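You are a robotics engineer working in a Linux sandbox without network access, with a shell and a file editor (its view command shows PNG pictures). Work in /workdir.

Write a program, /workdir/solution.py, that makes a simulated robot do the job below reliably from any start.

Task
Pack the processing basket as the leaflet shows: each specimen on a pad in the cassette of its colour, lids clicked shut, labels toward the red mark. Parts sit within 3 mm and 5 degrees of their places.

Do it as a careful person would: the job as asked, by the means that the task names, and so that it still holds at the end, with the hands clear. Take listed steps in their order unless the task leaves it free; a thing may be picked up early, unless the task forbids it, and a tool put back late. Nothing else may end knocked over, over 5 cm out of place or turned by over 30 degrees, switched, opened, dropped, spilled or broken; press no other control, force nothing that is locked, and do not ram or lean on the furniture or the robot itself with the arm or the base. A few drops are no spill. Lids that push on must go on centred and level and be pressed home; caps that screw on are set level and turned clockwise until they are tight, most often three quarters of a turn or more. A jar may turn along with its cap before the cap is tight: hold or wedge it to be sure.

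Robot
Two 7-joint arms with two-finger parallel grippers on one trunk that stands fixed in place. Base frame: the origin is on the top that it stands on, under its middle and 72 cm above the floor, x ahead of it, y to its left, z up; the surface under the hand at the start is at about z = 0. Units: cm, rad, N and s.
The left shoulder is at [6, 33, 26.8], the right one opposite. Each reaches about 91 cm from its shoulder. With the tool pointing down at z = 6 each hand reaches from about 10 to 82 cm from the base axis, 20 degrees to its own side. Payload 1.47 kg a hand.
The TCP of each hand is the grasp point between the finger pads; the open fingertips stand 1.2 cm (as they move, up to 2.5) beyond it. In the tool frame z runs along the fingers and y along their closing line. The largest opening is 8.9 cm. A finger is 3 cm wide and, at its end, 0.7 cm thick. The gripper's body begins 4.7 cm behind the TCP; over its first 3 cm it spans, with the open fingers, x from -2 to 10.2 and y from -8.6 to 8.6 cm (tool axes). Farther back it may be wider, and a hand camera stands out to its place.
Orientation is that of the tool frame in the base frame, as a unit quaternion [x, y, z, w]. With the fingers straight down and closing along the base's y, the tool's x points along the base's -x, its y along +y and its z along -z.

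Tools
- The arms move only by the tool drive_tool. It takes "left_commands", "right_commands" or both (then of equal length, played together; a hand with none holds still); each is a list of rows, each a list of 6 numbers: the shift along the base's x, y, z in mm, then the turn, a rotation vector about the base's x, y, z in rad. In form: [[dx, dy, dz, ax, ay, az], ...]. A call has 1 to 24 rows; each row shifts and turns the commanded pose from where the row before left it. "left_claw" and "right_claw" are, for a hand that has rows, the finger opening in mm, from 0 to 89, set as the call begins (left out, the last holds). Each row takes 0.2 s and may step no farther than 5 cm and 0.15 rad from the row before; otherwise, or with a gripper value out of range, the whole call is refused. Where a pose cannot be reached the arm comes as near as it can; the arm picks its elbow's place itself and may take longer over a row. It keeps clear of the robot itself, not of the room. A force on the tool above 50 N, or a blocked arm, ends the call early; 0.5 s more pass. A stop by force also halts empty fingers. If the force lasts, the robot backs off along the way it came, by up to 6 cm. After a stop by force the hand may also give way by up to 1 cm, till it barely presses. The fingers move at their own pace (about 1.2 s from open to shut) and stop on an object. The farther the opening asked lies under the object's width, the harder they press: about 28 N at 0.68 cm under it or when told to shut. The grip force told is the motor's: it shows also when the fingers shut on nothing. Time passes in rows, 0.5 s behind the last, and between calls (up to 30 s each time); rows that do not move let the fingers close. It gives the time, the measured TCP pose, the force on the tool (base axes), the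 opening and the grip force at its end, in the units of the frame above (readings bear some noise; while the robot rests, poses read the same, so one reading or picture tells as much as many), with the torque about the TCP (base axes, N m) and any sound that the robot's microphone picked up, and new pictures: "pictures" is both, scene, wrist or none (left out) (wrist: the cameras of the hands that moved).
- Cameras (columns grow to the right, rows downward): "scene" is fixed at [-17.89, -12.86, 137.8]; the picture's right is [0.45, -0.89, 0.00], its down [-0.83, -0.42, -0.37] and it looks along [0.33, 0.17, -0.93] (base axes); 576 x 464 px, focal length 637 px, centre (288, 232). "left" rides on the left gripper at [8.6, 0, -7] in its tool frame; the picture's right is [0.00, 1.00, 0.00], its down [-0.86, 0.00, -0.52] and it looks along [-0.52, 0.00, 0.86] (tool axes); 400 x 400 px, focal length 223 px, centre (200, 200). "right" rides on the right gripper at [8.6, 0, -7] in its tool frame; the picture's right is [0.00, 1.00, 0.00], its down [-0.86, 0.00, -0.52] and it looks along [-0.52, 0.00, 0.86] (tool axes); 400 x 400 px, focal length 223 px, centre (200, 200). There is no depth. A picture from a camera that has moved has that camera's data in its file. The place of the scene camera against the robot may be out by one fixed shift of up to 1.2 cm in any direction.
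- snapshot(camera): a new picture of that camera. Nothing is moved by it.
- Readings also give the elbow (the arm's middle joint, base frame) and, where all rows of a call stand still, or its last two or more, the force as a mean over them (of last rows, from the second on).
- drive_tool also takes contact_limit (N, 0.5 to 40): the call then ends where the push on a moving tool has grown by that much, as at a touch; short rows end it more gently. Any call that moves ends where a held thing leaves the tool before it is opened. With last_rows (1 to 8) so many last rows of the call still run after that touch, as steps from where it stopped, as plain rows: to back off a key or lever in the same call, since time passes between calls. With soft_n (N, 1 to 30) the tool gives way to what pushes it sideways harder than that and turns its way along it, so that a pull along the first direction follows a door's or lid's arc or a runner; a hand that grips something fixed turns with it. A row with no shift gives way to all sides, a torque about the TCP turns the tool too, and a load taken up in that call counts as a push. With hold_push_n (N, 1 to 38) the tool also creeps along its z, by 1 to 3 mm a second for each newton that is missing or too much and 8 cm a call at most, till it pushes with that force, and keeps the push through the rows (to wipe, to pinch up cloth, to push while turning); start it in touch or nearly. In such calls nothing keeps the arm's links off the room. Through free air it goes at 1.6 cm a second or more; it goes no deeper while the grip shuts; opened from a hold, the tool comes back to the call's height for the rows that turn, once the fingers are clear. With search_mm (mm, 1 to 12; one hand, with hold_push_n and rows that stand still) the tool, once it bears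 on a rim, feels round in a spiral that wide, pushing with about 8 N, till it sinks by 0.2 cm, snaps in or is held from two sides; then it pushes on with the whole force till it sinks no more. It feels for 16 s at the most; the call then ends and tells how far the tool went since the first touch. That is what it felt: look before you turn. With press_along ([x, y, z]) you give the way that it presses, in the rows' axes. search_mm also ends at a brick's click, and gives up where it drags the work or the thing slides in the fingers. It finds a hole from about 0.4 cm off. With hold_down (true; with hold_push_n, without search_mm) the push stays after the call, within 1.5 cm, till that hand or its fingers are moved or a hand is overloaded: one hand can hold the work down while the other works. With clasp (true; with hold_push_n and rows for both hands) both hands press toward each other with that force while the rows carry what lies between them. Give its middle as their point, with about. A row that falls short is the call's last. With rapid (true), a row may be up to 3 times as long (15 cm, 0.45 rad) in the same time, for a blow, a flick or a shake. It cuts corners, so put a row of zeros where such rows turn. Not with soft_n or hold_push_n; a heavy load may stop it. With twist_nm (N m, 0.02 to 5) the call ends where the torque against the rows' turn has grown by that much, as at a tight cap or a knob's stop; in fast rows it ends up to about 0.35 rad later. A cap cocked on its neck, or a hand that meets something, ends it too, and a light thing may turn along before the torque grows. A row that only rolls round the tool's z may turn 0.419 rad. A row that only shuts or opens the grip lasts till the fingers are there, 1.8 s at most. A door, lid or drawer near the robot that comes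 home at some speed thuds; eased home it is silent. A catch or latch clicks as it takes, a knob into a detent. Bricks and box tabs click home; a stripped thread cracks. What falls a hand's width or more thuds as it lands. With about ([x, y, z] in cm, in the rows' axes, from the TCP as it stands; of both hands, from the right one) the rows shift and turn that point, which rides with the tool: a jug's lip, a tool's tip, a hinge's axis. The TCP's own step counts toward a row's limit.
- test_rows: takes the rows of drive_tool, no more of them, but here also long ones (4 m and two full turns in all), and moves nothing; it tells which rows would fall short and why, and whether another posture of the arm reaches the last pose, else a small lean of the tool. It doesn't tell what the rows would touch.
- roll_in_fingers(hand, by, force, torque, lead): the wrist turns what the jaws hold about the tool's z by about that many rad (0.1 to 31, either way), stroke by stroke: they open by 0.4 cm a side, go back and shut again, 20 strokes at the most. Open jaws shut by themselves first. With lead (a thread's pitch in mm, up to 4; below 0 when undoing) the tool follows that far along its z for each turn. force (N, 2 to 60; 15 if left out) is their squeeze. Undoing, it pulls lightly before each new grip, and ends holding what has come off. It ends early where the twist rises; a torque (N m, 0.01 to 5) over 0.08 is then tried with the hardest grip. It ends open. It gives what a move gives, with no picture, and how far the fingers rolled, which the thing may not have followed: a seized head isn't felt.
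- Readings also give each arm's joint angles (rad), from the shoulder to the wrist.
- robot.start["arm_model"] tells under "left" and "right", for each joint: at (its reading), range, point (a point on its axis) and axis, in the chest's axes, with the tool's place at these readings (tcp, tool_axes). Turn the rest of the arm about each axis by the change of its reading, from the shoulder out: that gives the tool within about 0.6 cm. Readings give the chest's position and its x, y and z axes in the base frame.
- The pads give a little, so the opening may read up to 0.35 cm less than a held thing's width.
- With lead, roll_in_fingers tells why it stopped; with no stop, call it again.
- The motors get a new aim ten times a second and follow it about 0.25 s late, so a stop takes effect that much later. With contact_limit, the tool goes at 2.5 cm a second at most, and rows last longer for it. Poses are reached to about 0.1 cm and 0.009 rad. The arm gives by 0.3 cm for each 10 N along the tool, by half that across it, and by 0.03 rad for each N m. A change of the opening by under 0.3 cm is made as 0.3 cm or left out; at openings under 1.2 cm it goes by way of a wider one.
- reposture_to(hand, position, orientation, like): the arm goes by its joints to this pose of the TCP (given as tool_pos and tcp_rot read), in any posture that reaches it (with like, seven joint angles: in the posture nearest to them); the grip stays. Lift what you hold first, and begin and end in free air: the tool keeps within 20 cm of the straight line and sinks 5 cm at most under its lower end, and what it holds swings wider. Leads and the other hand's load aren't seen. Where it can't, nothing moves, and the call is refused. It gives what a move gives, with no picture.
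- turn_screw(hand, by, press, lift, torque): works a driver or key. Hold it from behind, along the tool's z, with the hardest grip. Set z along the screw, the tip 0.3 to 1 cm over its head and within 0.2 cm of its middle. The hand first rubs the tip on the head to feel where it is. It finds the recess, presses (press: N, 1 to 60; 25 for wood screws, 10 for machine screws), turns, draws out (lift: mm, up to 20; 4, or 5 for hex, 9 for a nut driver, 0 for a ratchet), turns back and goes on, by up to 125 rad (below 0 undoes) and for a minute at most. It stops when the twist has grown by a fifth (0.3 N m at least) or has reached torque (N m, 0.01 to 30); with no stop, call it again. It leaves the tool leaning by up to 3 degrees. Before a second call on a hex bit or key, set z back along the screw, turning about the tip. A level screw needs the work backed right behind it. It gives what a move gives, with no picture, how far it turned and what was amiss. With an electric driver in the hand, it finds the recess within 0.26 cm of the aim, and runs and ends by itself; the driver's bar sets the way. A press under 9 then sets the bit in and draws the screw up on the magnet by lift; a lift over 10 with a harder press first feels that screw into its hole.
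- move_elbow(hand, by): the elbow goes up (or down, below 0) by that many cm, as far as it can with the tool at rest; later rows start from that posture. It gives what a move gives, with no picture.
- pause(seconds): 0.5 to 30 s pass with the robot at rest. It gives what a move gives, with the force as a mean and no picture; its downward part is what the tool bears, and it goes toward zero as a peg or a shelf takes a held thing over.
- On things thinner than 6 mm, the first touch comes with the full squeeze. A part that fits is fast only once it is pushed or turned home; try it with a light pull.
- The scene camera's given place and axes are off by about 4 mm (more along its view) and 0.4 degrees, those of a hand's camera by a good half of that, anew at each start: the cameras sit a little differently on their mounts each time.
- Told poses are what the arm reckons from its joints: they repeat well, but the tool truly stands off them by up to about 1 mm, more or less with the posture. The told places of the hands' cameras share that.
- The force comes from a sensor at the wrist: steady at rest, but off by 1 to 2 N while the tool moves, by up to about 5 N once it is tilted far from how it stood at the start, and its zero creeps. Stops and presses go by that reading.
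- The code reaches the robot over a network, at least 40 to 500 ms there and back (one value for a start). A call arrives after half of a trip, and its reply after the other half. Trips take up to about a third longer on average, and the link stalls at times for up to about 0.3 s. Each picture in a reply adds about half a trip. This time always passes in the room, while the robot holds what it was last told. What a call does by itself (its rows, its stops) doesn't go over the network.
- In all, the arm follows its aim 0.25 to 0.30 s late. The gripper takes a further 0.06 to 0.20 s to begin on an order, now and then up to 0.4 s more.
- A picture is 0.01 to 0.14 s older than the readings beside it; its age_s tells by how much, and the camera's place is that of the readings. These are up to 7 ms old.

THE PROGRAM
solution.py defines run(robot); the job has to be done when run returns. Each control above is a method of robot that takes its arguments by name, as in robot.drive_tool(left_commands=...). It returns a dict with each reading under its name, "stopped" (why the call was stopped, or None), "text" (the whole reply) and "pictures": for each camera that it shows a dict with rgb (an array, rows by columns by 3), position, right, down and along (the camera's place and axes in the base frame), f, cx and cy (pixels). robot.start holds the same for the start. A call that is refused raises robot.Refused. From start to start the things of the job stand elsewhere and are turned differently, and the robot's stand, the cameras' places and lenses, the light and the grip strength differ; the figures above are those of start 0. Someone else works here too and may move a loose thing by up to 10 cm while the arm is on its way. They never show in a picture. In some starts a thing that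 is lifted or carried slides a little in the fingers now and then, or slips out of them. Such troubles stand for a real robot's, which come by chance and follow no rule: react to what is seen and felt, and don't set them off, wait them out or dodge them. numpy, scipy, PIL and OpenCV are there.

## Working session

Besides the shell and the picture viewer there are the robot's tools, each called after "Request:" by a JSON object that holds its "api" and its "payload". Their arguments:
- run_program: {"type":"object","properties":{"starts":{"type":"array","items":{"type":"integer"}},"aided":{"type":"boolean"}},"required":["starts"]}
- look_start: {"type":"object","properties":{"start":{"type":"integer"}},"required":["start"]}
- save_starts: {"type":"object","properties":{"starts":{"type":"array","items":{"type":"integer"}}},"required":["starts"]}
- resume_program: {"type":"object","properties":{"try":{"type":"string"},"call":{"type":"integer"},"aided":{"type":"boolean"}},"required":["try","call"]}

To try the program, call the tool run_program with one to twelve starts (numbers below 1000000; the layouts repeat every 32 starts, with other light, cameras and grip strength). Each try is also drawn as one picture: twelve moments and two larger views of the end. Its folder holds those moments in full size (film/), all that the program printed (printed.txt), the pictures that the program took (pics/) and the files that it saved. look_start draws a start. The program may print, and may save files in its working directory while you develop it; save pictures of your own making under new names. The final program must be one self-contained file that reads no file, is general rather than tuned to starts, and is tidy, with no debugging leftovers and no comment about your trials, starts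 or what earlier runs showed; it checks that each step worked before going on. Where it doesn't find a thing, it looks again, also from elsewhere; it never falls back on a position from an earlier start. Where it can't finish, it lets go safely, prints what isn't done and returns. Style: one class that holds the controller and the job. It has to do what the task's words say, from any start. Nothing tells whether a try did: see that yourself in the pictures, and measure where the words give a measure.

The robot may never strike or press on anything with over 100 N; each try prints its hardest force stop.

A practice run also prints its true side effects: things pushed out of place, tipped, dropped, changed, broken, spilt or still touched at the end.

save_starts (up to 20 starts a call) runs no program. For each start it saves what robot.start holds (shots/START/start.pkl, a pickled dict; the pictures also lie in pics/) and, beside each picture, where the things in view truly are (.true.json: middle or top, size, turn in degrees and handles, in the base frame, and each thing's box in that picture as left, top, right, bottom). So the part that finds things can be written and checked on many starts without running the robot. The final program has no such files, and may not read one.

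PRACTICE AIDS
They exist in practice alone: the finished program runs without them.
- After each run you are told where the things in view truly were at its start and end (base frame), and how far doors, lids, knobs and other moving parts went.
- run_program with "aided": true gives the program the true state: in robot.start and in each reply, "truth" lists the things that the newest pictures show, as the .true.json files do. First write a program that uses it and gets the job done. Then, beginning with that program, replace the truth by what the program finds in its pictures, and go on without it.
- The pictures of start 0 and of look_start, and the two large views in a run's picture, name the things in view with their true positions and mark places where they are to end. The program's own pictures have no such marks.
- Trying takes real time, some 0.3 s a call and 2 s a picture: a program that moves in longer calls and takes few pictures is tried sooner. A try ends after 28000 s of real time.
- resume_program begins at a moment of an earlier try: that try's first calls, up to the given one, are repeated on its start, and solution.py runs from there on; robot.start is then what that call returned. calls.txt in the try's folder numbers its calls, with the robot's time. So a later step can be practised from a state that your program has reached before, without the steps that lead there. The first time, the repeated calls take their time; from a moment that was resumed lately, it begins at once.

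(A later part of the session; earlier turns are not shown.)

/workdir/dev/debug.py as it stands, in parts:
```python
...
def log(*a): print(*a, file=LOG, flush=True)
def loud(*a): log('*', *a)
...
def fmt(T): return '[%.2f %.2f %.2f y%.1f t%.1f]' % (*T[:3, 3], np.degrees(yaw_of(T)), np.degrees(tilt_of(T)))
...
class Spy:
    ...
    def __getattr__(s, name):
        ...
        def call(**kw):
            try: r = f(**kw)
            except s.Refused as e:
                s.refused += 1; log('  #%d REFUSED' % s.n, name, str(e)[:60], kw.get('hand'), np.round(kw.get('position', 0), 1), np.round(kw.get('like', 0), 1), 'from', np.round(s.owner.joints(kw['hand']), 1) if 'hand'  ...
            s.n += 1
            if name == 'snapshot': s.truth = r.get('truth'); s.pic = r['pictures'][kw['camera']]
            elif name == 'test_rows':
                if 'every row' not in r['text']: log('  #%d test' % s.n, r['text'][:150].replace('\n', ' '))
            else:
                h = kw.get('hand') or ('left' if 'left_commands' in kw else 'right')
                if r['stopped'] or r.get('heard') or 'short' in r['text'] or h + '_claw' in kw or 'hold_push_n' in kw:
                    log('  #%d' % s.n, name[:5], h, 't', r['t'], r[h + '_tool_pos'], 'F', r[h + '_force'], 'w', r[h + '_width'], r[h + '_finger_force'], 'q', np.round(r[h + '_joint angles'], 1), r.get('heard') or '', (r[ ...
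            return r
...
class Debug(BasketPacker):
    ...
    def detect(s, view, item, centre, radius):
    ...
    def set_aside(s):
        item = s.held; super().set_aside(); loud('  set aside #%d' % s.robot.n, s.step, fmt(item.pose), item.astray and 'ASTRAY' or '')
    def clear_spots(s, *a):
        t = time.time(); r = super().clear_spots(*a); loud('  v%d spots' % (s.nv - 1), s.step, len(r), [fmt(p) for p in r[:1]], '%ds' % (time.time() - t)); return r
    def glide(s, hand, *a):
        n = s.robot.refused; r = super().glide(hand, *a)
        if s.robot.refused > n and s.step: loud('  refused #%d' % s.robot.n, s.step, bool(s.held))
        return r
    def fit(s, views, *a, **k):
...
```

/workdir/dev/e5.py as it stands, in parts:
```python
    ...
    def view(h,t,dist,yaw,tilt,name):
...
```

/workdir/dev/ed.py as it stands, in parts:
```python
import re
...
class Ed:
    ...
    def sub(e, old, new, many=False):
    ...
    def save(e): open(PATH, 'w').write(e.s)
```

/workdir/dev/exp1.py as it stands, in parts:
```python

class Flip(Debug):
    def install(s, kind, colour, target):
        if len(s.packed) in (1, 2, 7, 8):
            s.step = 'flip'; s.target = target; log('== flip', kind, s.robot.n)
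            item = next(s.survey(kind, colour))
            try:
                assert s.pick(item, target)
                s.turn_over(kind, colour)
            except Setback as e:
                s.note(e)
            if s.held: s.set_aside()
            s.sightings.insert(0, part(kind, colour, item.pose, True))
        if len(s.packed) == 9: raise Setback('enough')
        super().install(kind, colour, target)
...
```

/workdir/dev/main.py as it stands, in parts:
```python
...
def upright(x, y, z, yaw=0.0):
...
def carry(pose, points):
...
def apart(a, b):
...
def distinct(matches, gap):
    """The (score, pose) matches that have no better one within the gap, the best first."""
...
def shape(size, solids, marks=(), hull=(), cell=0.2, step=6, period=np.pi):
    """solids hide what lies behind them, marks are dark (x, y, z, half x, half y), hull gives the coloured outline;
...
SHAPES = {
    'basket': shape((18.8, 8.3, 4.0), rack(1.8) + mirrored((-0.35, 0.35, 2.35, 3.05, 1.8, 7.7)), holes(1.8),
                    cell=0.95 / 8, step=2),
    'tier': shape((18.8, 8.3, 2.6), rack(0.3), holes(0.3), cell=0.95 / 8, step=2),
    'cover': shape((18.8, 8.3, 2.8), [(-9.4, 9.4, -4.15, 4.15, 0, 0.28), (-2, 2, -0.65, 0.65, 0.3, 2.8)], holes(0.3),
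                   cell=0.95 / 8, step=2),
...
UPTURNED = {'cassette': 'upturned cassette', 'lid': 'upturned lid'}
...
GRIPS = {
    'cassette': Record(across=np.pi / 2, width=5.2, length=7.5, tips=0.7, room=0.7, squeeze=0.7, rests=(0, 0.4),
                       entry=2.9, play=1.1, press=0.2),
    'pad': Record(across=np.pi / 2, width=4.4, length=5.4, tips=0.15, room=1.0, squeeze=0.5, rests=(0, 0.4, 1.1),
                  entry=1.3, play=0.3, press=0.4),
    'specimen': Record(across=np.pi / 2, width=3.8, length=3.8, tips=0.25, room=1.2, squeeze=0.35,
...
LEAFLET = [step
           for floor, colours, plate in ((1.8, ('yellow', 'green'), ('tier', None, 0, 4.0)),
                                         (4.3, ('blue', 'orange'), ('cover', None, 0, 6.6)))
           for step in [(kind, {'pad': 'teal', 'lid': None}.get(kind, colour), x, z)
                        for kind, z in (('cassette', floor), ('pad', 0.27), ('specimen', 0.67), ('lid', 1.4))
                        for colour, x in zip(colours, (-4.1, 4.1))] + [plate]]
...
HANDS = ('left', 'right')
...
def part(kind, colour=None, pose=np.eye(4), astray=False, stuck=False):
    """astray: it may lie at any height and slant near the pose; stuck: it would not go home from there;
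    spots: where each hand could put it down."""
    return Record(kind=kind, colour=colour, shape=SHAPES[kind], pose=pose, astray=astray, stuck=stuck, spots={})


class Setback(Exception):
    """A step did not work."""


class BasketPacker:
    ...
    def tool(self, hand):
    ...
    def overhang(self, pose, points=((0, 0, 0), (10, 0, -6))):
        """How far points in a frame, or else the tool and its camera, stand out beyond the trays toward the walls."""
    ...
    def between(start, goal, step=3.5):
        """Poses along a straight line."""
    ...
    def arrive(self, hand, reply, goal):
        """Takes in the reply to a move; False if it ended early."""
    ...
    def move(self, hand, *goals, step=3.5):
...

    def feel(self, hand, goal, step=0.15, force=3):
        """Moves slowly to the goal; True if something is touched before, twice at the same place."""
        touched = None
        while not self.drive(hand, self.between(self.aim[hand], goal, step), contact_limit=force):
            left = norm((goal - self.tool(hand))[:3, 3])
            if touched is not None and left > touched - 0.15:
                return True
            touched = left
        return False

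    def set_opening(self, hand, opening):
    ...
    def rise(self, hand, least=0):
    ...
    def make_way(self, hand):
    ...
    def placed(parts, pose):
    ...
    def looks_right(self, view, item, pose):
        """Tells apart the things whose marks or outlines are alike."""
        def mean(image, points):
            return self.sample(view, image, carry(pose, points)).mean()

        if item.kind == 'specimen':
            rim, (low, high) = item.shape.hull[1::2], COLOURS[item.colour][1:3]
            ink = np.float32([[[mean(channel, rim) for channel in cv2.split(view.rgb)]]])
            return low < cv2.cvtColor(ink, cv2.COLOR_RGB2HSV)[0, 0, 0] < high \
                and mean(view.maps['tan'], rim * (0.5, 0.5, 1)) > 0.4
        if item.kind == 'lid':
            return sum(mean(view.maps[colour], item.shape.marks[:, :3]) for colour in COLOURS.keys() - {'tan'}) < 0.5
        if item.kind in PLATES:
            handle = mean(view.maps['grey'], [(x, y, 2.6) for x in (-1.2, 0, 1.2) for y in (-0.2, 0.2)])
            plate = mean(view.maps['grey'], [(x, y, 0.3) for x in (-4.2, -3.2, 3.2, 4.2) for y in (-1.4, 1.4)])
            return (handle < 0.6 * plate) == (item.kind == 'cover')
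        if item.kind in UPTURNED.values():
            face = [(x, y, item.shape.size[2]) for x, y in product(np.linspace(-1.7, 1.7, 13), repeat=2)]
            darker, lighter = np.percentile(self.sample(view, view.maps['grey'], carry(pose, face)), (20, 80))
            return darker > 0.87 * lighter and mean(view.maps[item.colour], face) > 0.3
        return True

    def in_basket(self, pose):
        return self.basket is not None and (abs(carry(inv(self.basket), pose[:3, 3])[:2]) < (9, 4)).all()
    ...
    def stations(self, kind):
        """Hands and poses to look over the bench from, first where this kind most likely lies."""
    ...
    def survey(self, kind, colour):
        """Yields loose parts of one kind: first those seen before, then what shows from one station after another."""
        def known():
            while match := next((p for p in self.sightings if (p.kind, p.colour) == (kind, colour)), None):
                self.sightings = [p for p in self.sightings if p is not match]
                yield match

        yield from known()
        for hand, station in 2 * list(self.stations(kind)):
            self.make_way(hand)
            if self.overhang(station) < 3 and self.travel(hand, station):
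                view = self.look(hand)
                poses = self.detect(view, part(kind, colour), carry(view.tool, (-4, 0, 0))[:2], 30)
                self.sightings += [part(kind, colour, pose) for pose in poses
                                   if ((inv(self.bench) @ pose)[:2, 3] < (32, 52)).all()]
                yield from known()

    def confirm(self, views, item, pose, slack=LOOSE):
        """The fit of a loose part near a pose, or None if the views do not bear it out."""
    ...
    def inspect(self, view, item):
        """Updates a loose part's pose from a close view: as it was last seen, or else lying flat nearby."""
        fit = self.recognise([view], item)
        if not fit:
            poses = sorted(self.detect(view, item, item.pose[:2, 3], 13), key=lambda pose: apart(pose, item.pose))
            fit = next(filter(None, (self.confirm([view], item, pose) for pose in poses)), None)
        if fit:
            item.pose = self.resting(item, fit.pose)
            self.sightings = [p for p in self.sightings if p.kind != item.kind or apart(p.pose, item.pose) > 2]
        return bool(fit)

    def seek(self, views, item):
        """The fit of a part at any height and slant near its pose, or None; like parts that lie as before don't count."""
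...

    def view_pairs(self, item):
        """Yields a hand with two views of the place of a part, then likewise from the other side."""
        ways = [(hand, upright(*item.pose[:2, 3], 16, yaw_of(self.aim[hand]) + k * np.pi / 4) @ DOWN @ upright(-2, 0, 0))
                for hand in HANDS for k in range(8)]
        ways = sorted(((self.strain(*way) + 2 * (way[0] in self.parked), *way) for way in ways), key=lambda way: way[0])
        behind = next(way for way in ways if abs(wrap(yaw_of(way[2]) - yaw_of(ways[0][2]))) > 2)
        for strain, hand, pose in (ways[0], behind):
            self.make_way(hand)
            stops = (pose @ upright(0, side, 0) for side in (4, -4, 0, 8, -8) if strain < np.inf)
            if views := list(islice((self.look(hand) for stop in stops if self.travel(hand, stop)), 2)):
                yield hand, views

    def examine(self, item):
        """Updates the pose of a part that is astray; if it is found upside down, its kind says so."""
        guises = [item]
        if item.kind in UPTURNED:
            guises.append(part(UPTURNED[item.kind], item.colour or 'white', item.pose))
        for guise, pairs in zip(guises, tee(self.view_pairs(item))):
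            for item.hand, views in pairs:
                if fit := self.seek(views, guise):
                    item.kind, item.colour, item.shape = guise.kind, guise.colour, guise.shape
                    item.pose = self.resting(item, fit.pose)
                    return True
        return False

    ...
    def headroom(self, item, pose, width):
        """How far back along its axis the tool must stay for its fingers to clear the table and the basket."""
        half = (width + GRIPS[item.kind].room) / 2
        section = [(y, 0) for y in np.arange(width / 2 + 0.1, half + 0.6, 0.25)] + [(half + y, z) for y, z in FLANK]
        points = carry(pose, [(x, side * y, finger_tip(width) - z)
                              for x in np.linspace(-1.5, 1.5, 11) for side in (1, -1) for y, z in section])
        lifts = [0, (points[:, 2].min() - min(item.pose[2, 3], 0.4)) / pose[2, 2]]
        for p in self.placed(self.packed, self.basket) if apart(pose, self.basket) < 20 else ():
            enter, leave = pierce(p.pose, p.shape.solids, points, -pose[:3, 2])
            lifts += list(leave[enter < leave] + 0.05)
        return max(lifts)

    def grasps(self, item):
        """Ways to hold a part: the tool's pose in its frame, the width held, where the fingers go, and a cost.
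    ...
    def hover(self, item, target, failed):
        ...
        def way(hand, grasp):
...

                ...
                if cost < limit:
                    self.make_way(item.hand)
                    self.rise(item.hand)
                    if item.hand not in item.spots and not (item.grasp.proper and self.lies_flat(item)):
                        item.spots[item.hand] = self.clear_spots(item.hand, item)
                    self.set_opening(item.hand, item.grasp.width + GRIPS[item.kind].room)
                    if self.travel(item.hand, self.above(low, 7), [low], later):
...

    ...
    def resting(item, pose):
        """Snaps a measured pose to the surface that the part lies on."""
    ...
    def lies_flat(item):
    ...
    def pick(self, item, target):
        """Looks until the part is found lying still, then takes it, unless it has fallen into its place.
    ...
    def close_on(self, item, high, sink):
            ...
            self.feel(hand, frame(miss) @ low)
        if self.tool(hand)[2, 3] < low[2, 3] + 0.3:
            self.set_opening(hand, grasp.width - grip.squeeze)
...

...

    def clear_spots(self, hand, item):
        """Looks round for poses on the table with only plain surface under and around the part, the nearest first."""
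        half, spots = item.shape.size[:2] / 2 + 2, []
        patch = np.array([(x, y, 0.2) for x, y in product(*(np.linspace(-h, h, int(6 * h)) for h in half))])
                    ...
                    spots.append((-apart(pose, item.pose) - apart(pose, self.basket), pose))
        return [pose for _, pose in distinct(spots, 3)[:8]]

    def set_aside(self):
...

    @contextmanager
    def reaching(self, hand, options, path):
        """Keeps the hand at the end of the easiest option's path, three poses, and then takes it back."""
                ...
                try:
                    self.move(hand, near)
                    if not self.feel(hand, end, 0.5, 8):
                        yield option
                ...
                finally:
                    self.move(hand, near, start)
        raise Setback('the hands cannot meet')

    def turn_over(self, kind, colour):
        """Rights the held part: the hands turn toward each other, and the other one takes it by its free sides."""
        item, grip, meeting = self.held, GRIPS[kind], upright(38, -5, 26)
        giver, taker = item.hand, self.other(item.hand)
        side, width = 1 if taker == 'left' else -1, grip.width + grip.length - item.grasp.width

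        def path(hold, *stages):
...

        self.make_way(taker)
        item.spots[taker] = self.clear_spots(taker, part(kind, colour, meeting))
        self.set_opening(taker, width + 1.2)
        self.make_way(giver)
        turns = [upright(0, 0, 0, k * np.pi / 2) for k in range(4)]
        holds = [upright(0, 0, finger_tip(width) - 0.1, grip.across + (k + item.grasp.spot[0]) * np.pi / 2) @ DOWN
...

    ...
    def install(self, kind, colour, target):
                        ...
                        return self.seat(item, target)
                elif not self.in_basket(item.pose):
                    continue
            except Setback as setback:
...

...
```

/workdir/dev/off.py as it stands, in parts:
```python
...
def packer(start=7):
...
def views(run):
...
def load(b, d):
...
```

```bash
cd /workdir && cat > dev/e9.py <<'E'
from ed import *
e = Ed()
e.sub('''    """astray: it may lie at any height and slant near the pose; stuck: it would not go home from there;
    spots: where each hand could put it down."""
    return Record(kind=kind, colour=colour, shape=SHAPES[kind], pose=pose, astray=astray, stuck=stuck, spots={})
''', '''    """astray: it may lie at any height and slant near the pose; stuck: it has to be taken away from there;
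    spots: where each hand could put it down; around: the loose parts next to it."""
    return Record(kind=kind, colour=colour, shape=SHAPES[kind], pose=pose, astray=astray, stuck=stuck, spots={}, around=[])
''')
e.sub('''    def view_pairs(self, item):''', '''    def neighbours(self, views, item):
        """The loose parts that lie within a finger's room of this one, the nearest first."""
        found = []
        for kind, colour in dict.fromkeys(step[:2] for step in LEAFLET[len(self.packed) - 1:]):
            model, half = part(kind, colour), SHAPES[kind].size[:2] / 2
            for pose in self.detect(views[0], model, item.pose[:2, 3], half.max() + 7):
                if (fit := self.confirm(views, model, pose)) and apart(fit.pose, item.pose) > 2:
                    gap = norm(np.maximum(abs(inv(fit.pose) @ item.pose)[:2, 3] - half, 0))
                    if gap < item.shape.size[:2].max() / 2 + 2:
                        found.append((gap, part(kind, colour, fit.pose, stuck=True)))
        return [p for _, p in sorted(found, key=lambda entry: entry[0])]

    def view_pairs(self, item):''')
e.sub('''                    item.pose = self.resting(item, fit.pose)
                    return True
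''', '''                    item.pose = self.resting(item, fit.pose)
                    item.around = [] if self.in_basket(item.pose) else self.neighbours(views, item)
                    return True
''')
e.sub('''to clear the table and the basket."""''', '''to clear the table and what lies around."""''')
e.sub('''        for p in self.placed(self.packed, self.basket) if apart(pose, self.basket) < 20 else ():
''', '''        for p in item.around + self.placed(self.packed if apart(pose, self.basket) < 20 else [], self.basket):
''')
e.sub('''                    self.make_way(item.hand)
                    self.rise(item.hand)
                    if item.hand not in item.spots and not (item.grasp.proper and self.lies_flat(item)):
                        item.spots[item.hand] = self.clear_spots(item.hand, item)
''', '''                    if item.kind in UPTURNED.values():
                        self.find_spots(self.other(item.hand), item)
                    if item.stuck or not (item.grasp.proper and self.lies_flat(item)):
                        self.find_spots(item.hand, item)
                    self.make_way(item.hand)
                    self.rise(item.hand)
''')
e.sub('''    def clear_spots(self, hand, item):
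        """Looks round for poses on the table with only plain surface under and around the part, the nearest first."""
''', '''    def find_spots(self, hand, item):
        """Looks round for poses on the table with only plain surface under and around the part, the nearest first."""
        if hand in item.spots:
            return
        self.make_way(hand)
''')
e.sub('''        return [pose for _, pose in distinct(spots, 3)[:8]]
''', '''        item.spots[hand] = [pose for _, pose in distinct(spots, 3)[:8]]
''')
e.sub('''        if self.tool(hand)[2, 3] < low[2, 3] + 0.3:''', '''        if self.tool(hand)[2, 3] < low[2, 3] + 0.3 + 2 * sink:''')
e.sub('''    @contextmanager
    def reaching(''', '''    def make_room(self, item, target):
        """Puts aside one of the loose parts that hem this one in; False if there is none to be taken."""
        for other in item.around:
            if self.pick(other, target):
                self.set_aside()
                self.sightings.append(part(other.kind, other.colour, other.pose, other.astray))
                return True
        return False

    @contextmanager
    def reaching(''')
e.sub('''                    self.move(hand, near)
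''', '''                    self.sweep(hand, near)
''')
e.sub('''                    self.move(hand, near, start)
''', '''                    self.sweep(hand, near)
                    self.sweep(hand, start)
''')
e.sub('''    def feel(self, hand, goal''', '''    def sweep(self, hand, goal):
        """A move that tips the tool far; the elbow, which would swing out, is raised again on the way."""
        for pose in self.between(self.aim[hand], goal)[::-3][::-1]:
            self.move(hand, pose)
            with suppress(self.robot.Refused):
                self.arrive(hand, self.robot.move_elbow(hand=hand, by=3), pose)

    def feel(self, hand, goal''')
e.sub('''        item, grip, meeting = self.held, GRIPS[kind], upright(38, -5, 26)
''', '''        item, grip = self.held, GRIPS[kind]
        meeting = min((upright(38, y, 21) for y in (-5, -10, 0, 5, 10, 15)),
                      key=lambda pose: self.overhang(pose, ((0, 45, 0), (0, -45, 0))))
''')
e.sub('''        self.make_way(taker)
        item.spots[taker] = self.clear_spots(taker, part(kind, colour, meeting))
        self.set_opening(taker, width + 1.2)
        self.make_way(giver)
''', '''        self.set_opening(taker, width + 1.2)
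''')
e.sub('''                elif not self.in_basket(item.pose):
''', '''                elif not (self.in_basket(item.pose) or self.make_room(item, target)):
''')
e.save()
E
cd dev && python3 e9.py && python3 - <<'E'
s=open('/workdir/dev/debug.py').read()
a=s.index('    def clear_spots'); b=s.index('    def glide')
s=s[:a]+'''    def find_spots(s, hand, item):
        if hand in item.spots: return
        t = time.time(); super().find_spots(hand, item); r = item.spots[hand]; loud('  v%d spots' % (s.nv - 1), s.step, hand, len(r), [fmt(p) for p in r[:1]], '%ds' % (time.time() - t))
    def neighbours(s, *a):
        t = time.time(); r = super().neighbours(*a); (loud if r else log)('  around', [(p.kind, fmt(p.pose)) for p in r], '%ds' % (time.time() - t)); return r
    def make_room(s, *a):
        r = super().make_room(*a); loud('  make_room #%d' % s.robot.n, s.step, r); return r
'''+s[b:]
s=s.replace("""                if r['stopped'] or r.get('heard')""","""                if name == 'move_elbow': log('  #%d elbow' % s.n, h, s.owner.state[h + '_elbow'], '->', r[h + '_elbow'], np.round(r[h + '_joint angles'], 1), 't', r['t'], r['text'][:70].replace('\\n', ' '))
                if r['stopped'] or r.get('heard')""")
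open('/workdir/dev/debug.py','w').write(s)
E
cat > /tmp/n.py <<'E'
import sys; sys.path.insert(0,'/workdir/dev')
from off import *
V=views('022_start39'); b=packer(39)
for i,P in ((59,upright(33.45,-21.26,11)),(72,upright(31.8,-23.6,1))):
    vs=[load(b,V[i]),load(b,V[i+1])]
    it=part('pad','teal',P,True); it.pose=b.resting(it,b.seek(vs,it).pose); t=time.time()
    it.around=b.neighbours(vs,it); print(fmt(it.pose),[(p.kind,p.colour,fmt(p.pose)) for p in it.around], time.time()-t)
    print([(t['name'],t['centre']) for t in V[i]['truth'] if norm(np.array(t['centre'])-it.pose[:3,3])<9])
    while True:
        print(len(it.around),sorted((round(g.cost,1),g.spot) for g in b.grasps(it))[:10])
        if not it.around: break
        it.around=it.around[1:]
E
python3 /tmp/n.py | sed 's/np.float64//g'
```

```text
[31.77 -23.66 0.92 y-114.0 t14.4] [('specimen', 'yellow', '[28.82 -27.07 0.88 y-89.8 t0.1]'), ('lid', None, '[37.15 -27.06 1.00 y-89.8 t0.2]'), ('specimen', 'orange', '[28.78 -19.05 0.85 y-89.8 t0.0]'), ('lid', None, '[37.12 -19.03 1.01 y-89.8 t0.6]')] 1.5842218399047852
[('inked specimen', [28.8, -27.0, 1.3]), ('biopsy pad', [31.7, -23.6, 1.2]), ('inked specimen', [28.8, -19.0, 1.3])]
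4 [((5.1), (0, -1)), ((5.2), (0, -1)), ((5.3), (0, -1)), ((5.8), (0, -1)), ((5.8), (0, -1)), ((5.8), (0, -1)), ((5.8), (0, -1)), ((6.4), (0, -1)), ((6.4), (0, -1))]
3 [((3.6), (0, 0)), ((3.6), (0, 0)), ((4.0), (0, 0)), ((4.2), (0, 0)), ((4.5), (0, 0)), ((4.7), (0, -1)), ((4.7), (0, -1)), ((4.8), (0, 0)), ((4.8), (0, 0)), ((4.8), (0, 0))]
2 [((3.6), (0, 0)), ((3.6), (0, 0)), ((4.0), (0, 0)), ((4.2), (0, 0)), ((4.5), (0, 0)), ((4.7), (0, -1)), ((4.7), (0, -1)), ((4.8), (0, 0)), ((4.8), (0, 0)), ((4.8), (0, 0))]
1 [((3.6), (0, 0)), ((3.6), (0, 0)), ((3.6), (0, 0)), ((3.6), (0, 0)), ((4.0), (0, 0)), ((4.0), (0, 0)), ((4.2), (0, 0)), ((4.2), (0, 0)), ((4.7), (0, -1)), ((4.7), (0, -1))]
0 [((0.0), (0, 0)), ((0.0), (0, 0)), ((3.6), (0, 0)), ((3.6), (0, 0)), ((3.6), (0, 0)), ((3.6), (0, 0)), ((4.0), (0, -1)), ((4.0), (0, -1)), ((4.0), (0, 0)), ((4.0), (0, 0))]
[31.70 -23.58 0.00 y-113.3 t0.0] [('specimen', 'yellow', '[28.80 -27.08 0.92 y-89.8 t0.1]'), ('lid', None, '[37.52 -26.61 1.02 y-88.4 t0.4]'), ('specimen', 'orange', '[28.76 -19.03 0.90 y-89.8 t0.1]'), ('lid', None, '[37.52 -18.56 1.02 y-93.4 t0.2]')] 0.7950520515441895
[('inked specimen', [28.8, -27.0, 1.3]), ('biopsy pad', [31.7, -23.5, 0.6]), ('inked specimen', [28.8, -19.0, 1.3])]
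4 [((4.0), (0, -1)), ((4.0), (0, -1)), ((5.8), (0, -1)), ((5.8), (0, -1)), ((6.4), (0, -1)), ((6.4), (0, -1))]
3 [((0.0), (0, 0)), ((0.0), (0, 0)), ((3.6), (0, 0)), ((3.6), (0, 0)), ((4.0), (0, -1)), ((4.0), (0, -1)), ((4.0), (0, 0)), ((4.2), (0, 0)), ((4.6), (0, -1)), ((4.6), (0, -1))]
2 [((0.0), (0, 0)), ((0.0), (0, 0)), ((3.6), (0, 0)), ((3.6), (0, 0)), ((4.0), (0, -1)), ((4.0), (0, -1)), ((4.0), (0, 0)), ((4.2), (0, 0)), ((4.6), (0, -1)), ((4.6), (0, -1))]
1 [((0.0), (0, 0)), ((0.0), (0, 0)), ((3.6), (0, 0)), ((3.6), (0, 0)), ((3.6), (0, 0)), ((3.6), (0, 0)), ((4.0), (0, -1)), ((4.0), (0, -1)), ((4.0), (0, 0)), ((4.0), (0, 0))]
0 [((0.0), (0, 0)), ((0.0), (0, 0)), ((3.6), (0, 0)), ((3.6), (0, 0)), ((3.6), (0, 0)), ((3.6), (0, 0)), ((4.0), (0, -1)), ((4.0), (0, -1)), ((4.0), (0, 0)), ((4.0), (0, 0))]
```

```bash
cd /workdir && cat > dev/e10.py <<'E'
from ed import *
e = Ed()
e.sub('''class Setback(''', '''def guises(kind, colour, pose=np.eye(4)):
    """The part right way up and, if it then looks different, upside down."""
    return [part(kind, colour, pose)] + ([part(UPTURNED[kind], colour or 'white', pose)] if kind in UPTURNED else [])


class Setback(''')
e.sub('''        for hand, station in 2 * list(self.stations(kind)):
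''', '''        for model, (hand, station) in product([part(kind, colour)] + guises(kind, colour), self.stations(kind)):
''')
e.sub('''                poses = self.detect(view, part(kind, colour), carry(view.tool, (-4, 0, 0))[:2], 30)
                self.sightings += [part(kind, colour, pose) for pose in poses
''', '''                poses = self.detect(view, model, carry(view.tool, (-4, 0, 0))[:2], 30)
                self.sightings += [part(kind, colour, pose, model.kind != kind) for pose in poses
''')
e.sub('''        guises = [item]
        if item.kind in UPTURNED:
            guises.append(part(UPTURNED[item.kind], item.colour or 'white', item.pose))
        for guise, pairs in zip(guises, tee(self.view_pairs(item))):
''', '''        for guise, pairs in zip(guises(item.kind, item.colour, item.pose), tee(self.view_pairs(item))):
''')
e.save()
E
cd dev && python3 e10.py && cat > mkresume.py <<'E'
# mkresume.py RUN VIEW NSTEPS [x y z]  -> writes solution.py that goes on from the state of that view; xyz: astray part
import sys, pickle, base64
sys.path.insert(0, '/workdir/dev')
from off import *
run, i, n = sys.argv[1], int(sys.argv[2]), int(sys.argv[3])
V = views(run); d = V[i]
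L = lambda ps: [(k, c, p.tolist()) for k, c, p in ps]
st = dict(mount={h: [v for v in V if v['hand'] == h][-1]['mount'].tolist() for h in HANDS}, basket=d['basket'].tolist(), bench=d['bench'].tolist(),
          tray_yaw=float(d['tray_yaw']), packed=L(d['packed']), sightings=L(d['sightings']), astray=[float(x) for x in sys.argv[4:7]], n=n)
open('/workdir/solution.py', 'w').write(open('/workdir/dev/main.py').read() + open('/workdir/dev/debug.py').read() + '''
ST = %r
class Resumed(Debug):
    def find_bench(s):
        s.mount = {h: np.array(m) for h, m in ST['mount'].items()}; s.basket = np.array(ST['basket']); s.bench = np.array(ST['bench']); s.tray_yaw = ST['tray_yaw']
        s.packed, s.sightings = ([part(k, c, np.array(p)) for k, c, p in ST[key]] for key in ('packed', 'sightings'))
        s.first = len(s.packed); s.k = 0
        if ST['astray']: s.sightings.insert(0, part(*LEAFLET[s.first - 1][:2], upright(*ST['astray']), True))
    def find_basket(s): pass
    def install(s, *a):
        s.k += 1
        if s.k >= s.first + ST['n']: raise Setback('enough')
        if s.k >= s.first: super().install(*a)
Debug = Resumed
''' % st)
print('call', d['call'])
E
python3 mkresume.py 022_start39 59 2 33.45 -21.26 11.3; cat > /tmp/n.py <<'E'
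import sys; sys.path.insert(0,'/workdir/dev')
from off import *
V=views('022_start39'); b=packer(39); print(len(V))
for i in range(135,min(len(V),146)):
    v=load(b,V[i]); print(i,fmt(v.tool),[fmt(p) for p in b.detect(v,guises('lid',None)[1],carry(v.tool,(-4,0,0))[:2],30) if ((inv(b.bench) @ p)[:2, 3] < (32, 52)).all()], [t['centre'] for t in V[i]['truth'] if 'lid' in t['name'] and t['tilt']>90])
E
python3 /tmp/n.py
```

```text
call 369
140
135 [37.50 -18.76 13.01 y-5.7 t0.4] ['[54.55 -3.44 1.10 y-35.8 t0.0]'] []
136 [37.46 -18.92 5.16 y-5.3 t0.3] [] []
137 [18.32 3.69 13.06 y165.4 t0.2] ['[25.09 -9.25 1.10 y-5.8 t0.0]'] [[35.9, 38.4, 1.1]]
138 [23.20 2.23 7.01 y165.5 t0.6] [] [[35.9, 38.4, 1.1]]
139 [18.83 3.49 13.00 y165.3 t0.4] ['[25.60 -9.44 1.10 y-5.8 t0.0]'] [[35.9, 38.4, 1.1]]
```

Request:
{"api": "resume_program", "payload": {"try": "022_start39", "call": 363, "aided": true}}

```text
start 39: the program ran to its end; ended at 938 s after 85 calls; force stops 0; side effects: none; picture: runs/024_start39/film.png
truly, at the start (base frame, cm): processing basket middle [23.6, 6.6, 3.9], turned -105.0 degrees; upper tier middle [42.6, 33.2, 1.7], turned -90.0 degrees; large cassette middle [32.2, 47.7, 1.3], turned -90.0 degrees; biopsy pad middle [20.9, -11.1, 1.3], turned -90.0 degrees; inked specimen middle [28.8, -27.0, 1.3], turned -90.0 degrees; large cassette middle [21.9, 28.2, 1.3], turned -90.0 degrees; biopsy pad middle [21.0, -19.1, 1.3], turned -90.0 degrees; inked specimen middle [28.7, -11.0, 1.3], turned -90.0 degrees; large cassette middle [21.9, 47.2, 1.3], turned -90.0 degrees; biopsy pad middle [21.0, -27.1, 1.3], turned -90.0 degrees; inked specimen middle [28.9, -35.0, 1.3], turned -90.0 degrees; large cassette middle [21.9,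 37.7, 1.3], turned -90.0 degrees; biopsy pad middle [21.1, -35.1, 1.3], turned -90.0 degrees; inked specimen middle [28.8, -19.0, 1.3], turned -90.0 degrees; basket cover middle [32.3, 33.2, 1.8], turned -90.0 degrees; cassette lid middle [37.0, -11.0, 1.4], turned -90.0 degrees
truly, at the end (base frame, cm): processing basket middle [23.6, 6.6, 3.9], turned -105.0 degrees; upper tier middle [42.6, 33.2, 1.7], turned -90.0 degrees; large cassette middle [24.7, 10.6, 2.7], turned -105.0 degrees; biopsy pad middle [20.9, -11.1, 1.3], turned -90.0 degrees; inked specimen middle [25.3, 10.3, 2.8], turned -104.0 degrees; large cassette middle [22.6, 2.6, 2.7], turned -105.0 degrees; biopsy pad middle [21.0, -19.1, 1.3], turned -90.0 degrees; inked specimen middle [28.7, -11.0, 1.3], turned -90.0 degrees; large cassette middle [21.9, 47.2, 1.3], turned -90.0 degrees; biopsy pad middle [25.4, 10.4, 2.3], turned 76.0 degrees; inked specimen middle [28.9, -35.0, 1.3], turned -90.0 degrees; biopsy pad middle [23.3, 2.4, 2.3], turned 75.0 degrees; inked specimen middle [28.8, -19.0, 1.3], turned -90.0 degrees; basket cover middle [32.3, 33.2, 1.8], turned -90.0 degrees; cassette lid middle [37.0, -11.0, 1.4], turned -90.0 degrees; cassette lid middle [37.1, -19.0, 1.4], turned -92.0 degrees
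Stopped, as enough. Not packed: green specimen, lid, lid, tier, blue cassette, orange cassette, teal pad, teal pad, blue specimen, orange specimen, lid, lid, cover
worst true: [('4:pad', [0.03, 0.15, 0.03, 0.0, 180.0]), ('5:specimen', [0.09, 0.03, -0.02, 0.0, 0.0])]
calls 85 refused 0 views 16 real 347
```

```bash
cd /workdir && grep '^\*\|hover' runs/024_start39/log.txt | head -20 | cut -c1-190; cat dev/main.py dev/debug.py dev/exp1.py > solution.py; sed -i 's/if len(s.packed) in (1, 2, 7, 8)/if len(s.packed) in (1, 7)/; s/if len(s.packed) == 9/if len(s.packed) == 8/' solution.py
```

```text
*   around [('specimen', '[28.81 -27.04 0.95 y-89.8 t0.1]'), ('lid', '[37.09 -27.00 1.12 y-89.8 t0.2]'), ('specimen', '[28.77 -19.04 0.94 y-89.8 t0.0]'), ('lid', '[37.05 -19.02 1.12 y-89.8 t
*   v1 examine 4:pad [33.45 -21.26 11.30 y-0.0 t0.0] -> [31.74 -23.64 0.99 y-114.1 t13.9]  err [-0.   -0.03 -0.01] yaw -0.1 tilt 165 33s
*   v2 spots 4:pad right 8 ['[40.27 -1.45 0.00 y-89.8 t0.0]'] 11s
*   hover #15 4:pad right (0, -1) cost 5.6 [33.43 -25.05 13.84 y-23.4 t9.7] [ 0.2 -0.4 -0.   2.7  0.1  1.  -2.6] 23s
*   set aside #30 4:pad [40.29 -1.43 -0.18 y-89.8 t0.1] 
  hover #34 4:pad right (0, 0) cost 0.0 [40.32 -1.41 13.01 y0.2 t0.1] [ 0.7  0.1  0.1  2.2 -0.   0.8 -2.4] 11s
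  hover #61 5:specimen right (0, 0) cost 0.0 [28.98 -27.02 13.00 y-179.8 t0.0] [ 0.3 -0.7  0.   3.   0.   0.9  0.2] 5s
* calls 85 refused 0 views 16 real 347
```

Request:
{"api": "run_program", "payload": {"starts": [44,57], "aided": true}}

```text
start 44: the program ran to its end; ended at 539 s after 355 calls; force stops 0; side effects: pressed on wall south with the arm or base; picture: runs/025_start44/film.png
truly, at the start (base frame, cm): processing basket middle [23.8, -5.5, 3.9], turned 8.0 degrees; upper tier middle [45.3, 16.9, 1.7], turned -91.0 degrees; large cassette middle [40.4, 33.5, 1.3], turned 89.0 degrees; biopsy pad middle [23.7, -26.9, 1.3], turned -91.0 degrees; inked specimen middle [31.1, -43.0, 1.3], turned -91.0 degrees; large cassette middle [24.5, 12.3, 1.3], turned -91.0 degrees; biopsy pad middle [23.5, -34.8, 1.3], turned -91.0 degrees; inked specimen middle [31.5, -27.0, 1.3], turned -91.0 degrees; large cassette middle [30.3, 33.6, 1.3], turned 86.0 degrees; biopsy pad middle [23.3, -42.8, 1.3], turned -91.0 degrees; inked specimen middle [30.9, -51.0, 1.3], turned -91.0 degrees; large cassette middle [24.7, 21.8, 1.3], turned -91.0 degrees; biopsy pad middle [23.1, -50.8, 1.3], turned -91.0 degrees; inked specimen middle [31.3, -35.0, 1.3], turned -91.0 degrees; basket cover middle [35.0, 17.1, 1.8], turned -91.0 degrees; cassette lid middle [39.8, -27.2, 1.4], turned -91.0 degrees
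truly, at the end (base frame, cm): processing basket middle [23.8, -5.5, 3.9], turned 8.0 degrees; upper tier middle [45.3, 16.9, 1.7], turned -91.0 degrees; large cassette middle [19.8, -6.1, 2.7], turned 8.0 degrees; biopsy pad middle [27.7, -4.4, 2.3], turned 9.0 degrees; large cassette middle [27.8, -5.0, 2.7], turned 8.0 degrees; biopsy pad middle [23.5, -34.9, 1.3], turned -91.0 degrees; inked specimen middle [27.8, -4.3, 2.8], turned 8.0 degrees; large cassette middle [30.3, 33.6, 1.3], turned 86.0 degrees; biopsy pad middle [23.3, -42.8, 1.3], turned -91.0 degrees; inked specimen middle [30.9, -51.0, 1.3], turned -91.0 degrees; large cassette middle [24.7, 21.8, 1.3], turned -91.0 degrees; inked specimen middle [31.3, -35.0, 1.3], turned -91.0 degrees; basket cover middle [35.0, 17.1, 1.8], turned -91.0 degrees; cassette lid middle [39.8, -27.2, 1.4], turned -91.0 degrees; cassette lid middle [39.6, -35.2, 1.4], turned -91.0 degrees; cassette lid middle [39.4, -43.2, 1.4], turned -91.0 degrees
Stopped, as enough. Not packed: lid, tier, blue cassette, orange cassette, teal pad, teal pad, blue specimen, orange specimen, lid, lid, cover
['flip hand was stopped', 'flip hand was stopped']

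start 57: the program ran to its end; ended at 889 s after 519 calls; force stops 0; side effects: pressed on wall east with the arm or base; picture: runs/025_start57/film.png
truly, at the start (base frame, cm): processing basket middle [50.2, 21.3, 3.9], turned -113.0 degrees; upper tier middle [77.4, 3.6, 1.7], turned -167.0 degrees; large cassette middle [89.1, 17.1, 1.3], turned -167.0 degrees; biopsy pad middle [33.3, 14.1, 1.3], turned -169.0 degrees; inked specimen middle [19.0, 3.5, 1.3], turned -169.0 degrees; large cassette middle [67.8, 22.6, 1.3], turned -167.0 degrees; biopsy pad middle [25.4, 12.7, 1.3], turned -169.0 degrees; inked specimen middle [34.7, 6.5, 1.3], turned -169.0 degrees; large cassette middle [86.3, 27.0, 1.3], turned -167.0 degrees; biopsy pad middle [17.5, 11.2, 1.3], turned -169.0 degrees; inked specimen middle [11.1, 2.1, 1.3], turned -169.0 degrees; large cassette middle [77.0, 24.8, 1.3], turned -167.0 degrees; biopsy pad middle [9.7, 9.7, 1.3], turned -169.0 degrees; inked specimen middle [26.8, 5.0, 1.3], turned -169.0 degrees; basket cover middle [75.1, 13.7, 1.8], turned -167.0 degrees; cassette lid middle [36.2, -1.7, 1.4], turned -169.0 degrees
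truly, at the end (base frame, cm): processing basket middle [50.2, 21.3, 3.9], turned -113.0 degrees; upper tier middle [77.4, 3.6, 1.7], turned -167.0 degrees; large cassette middle [51.8, 25.1, 2.7], turned -113.0 degrees; biopsy pad middle [49.3, 17.2, 2.3], turned 67.0 degrees; large cassette middle [48.6, 17.6, 2.7], turned -113.0 degrees; biopsy pad middle [25.4, 12.7, 1.3], turned -169.0 degrees; inked specimen middle [49.2, 17.3, 2.8], turned -113.0 degrees; large cassette middle [86.3, 27.0, 1.3], turned -167.0 degrees; biopsy pad middle [17.5, 11.2, 1.3], turned -169.0 degrees; inked specimen middle [11.1, 2.1, 1.3], turned -169.0 degrees; large cassette middle [77.0, 24.8, 1.3], turned -167.0 degrees; inked specimen middle [26.8, 5.0, 1.3], turned -169.0 degrees; basket cover middle [75.1, 13.7, 1.8], turned -167.0 degrees; cassette lid middle [52.4, 24.8, 3.5], turned -113.0 degrees; cassette lid middle [28.3, -3.2, 1.4], turned -169.0 degrees; cassette lid middle [20.5, -4.6, 1.4], turned -169.0 degrees
Stopped, as enough. Not packed: lid, tier, blue cassette, orange cassette, teal pad, teal pad, blue specimen, orange specimen, lid, lid, cover
['1:cassette hand was stopped', 'flip hand was stopped']
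```

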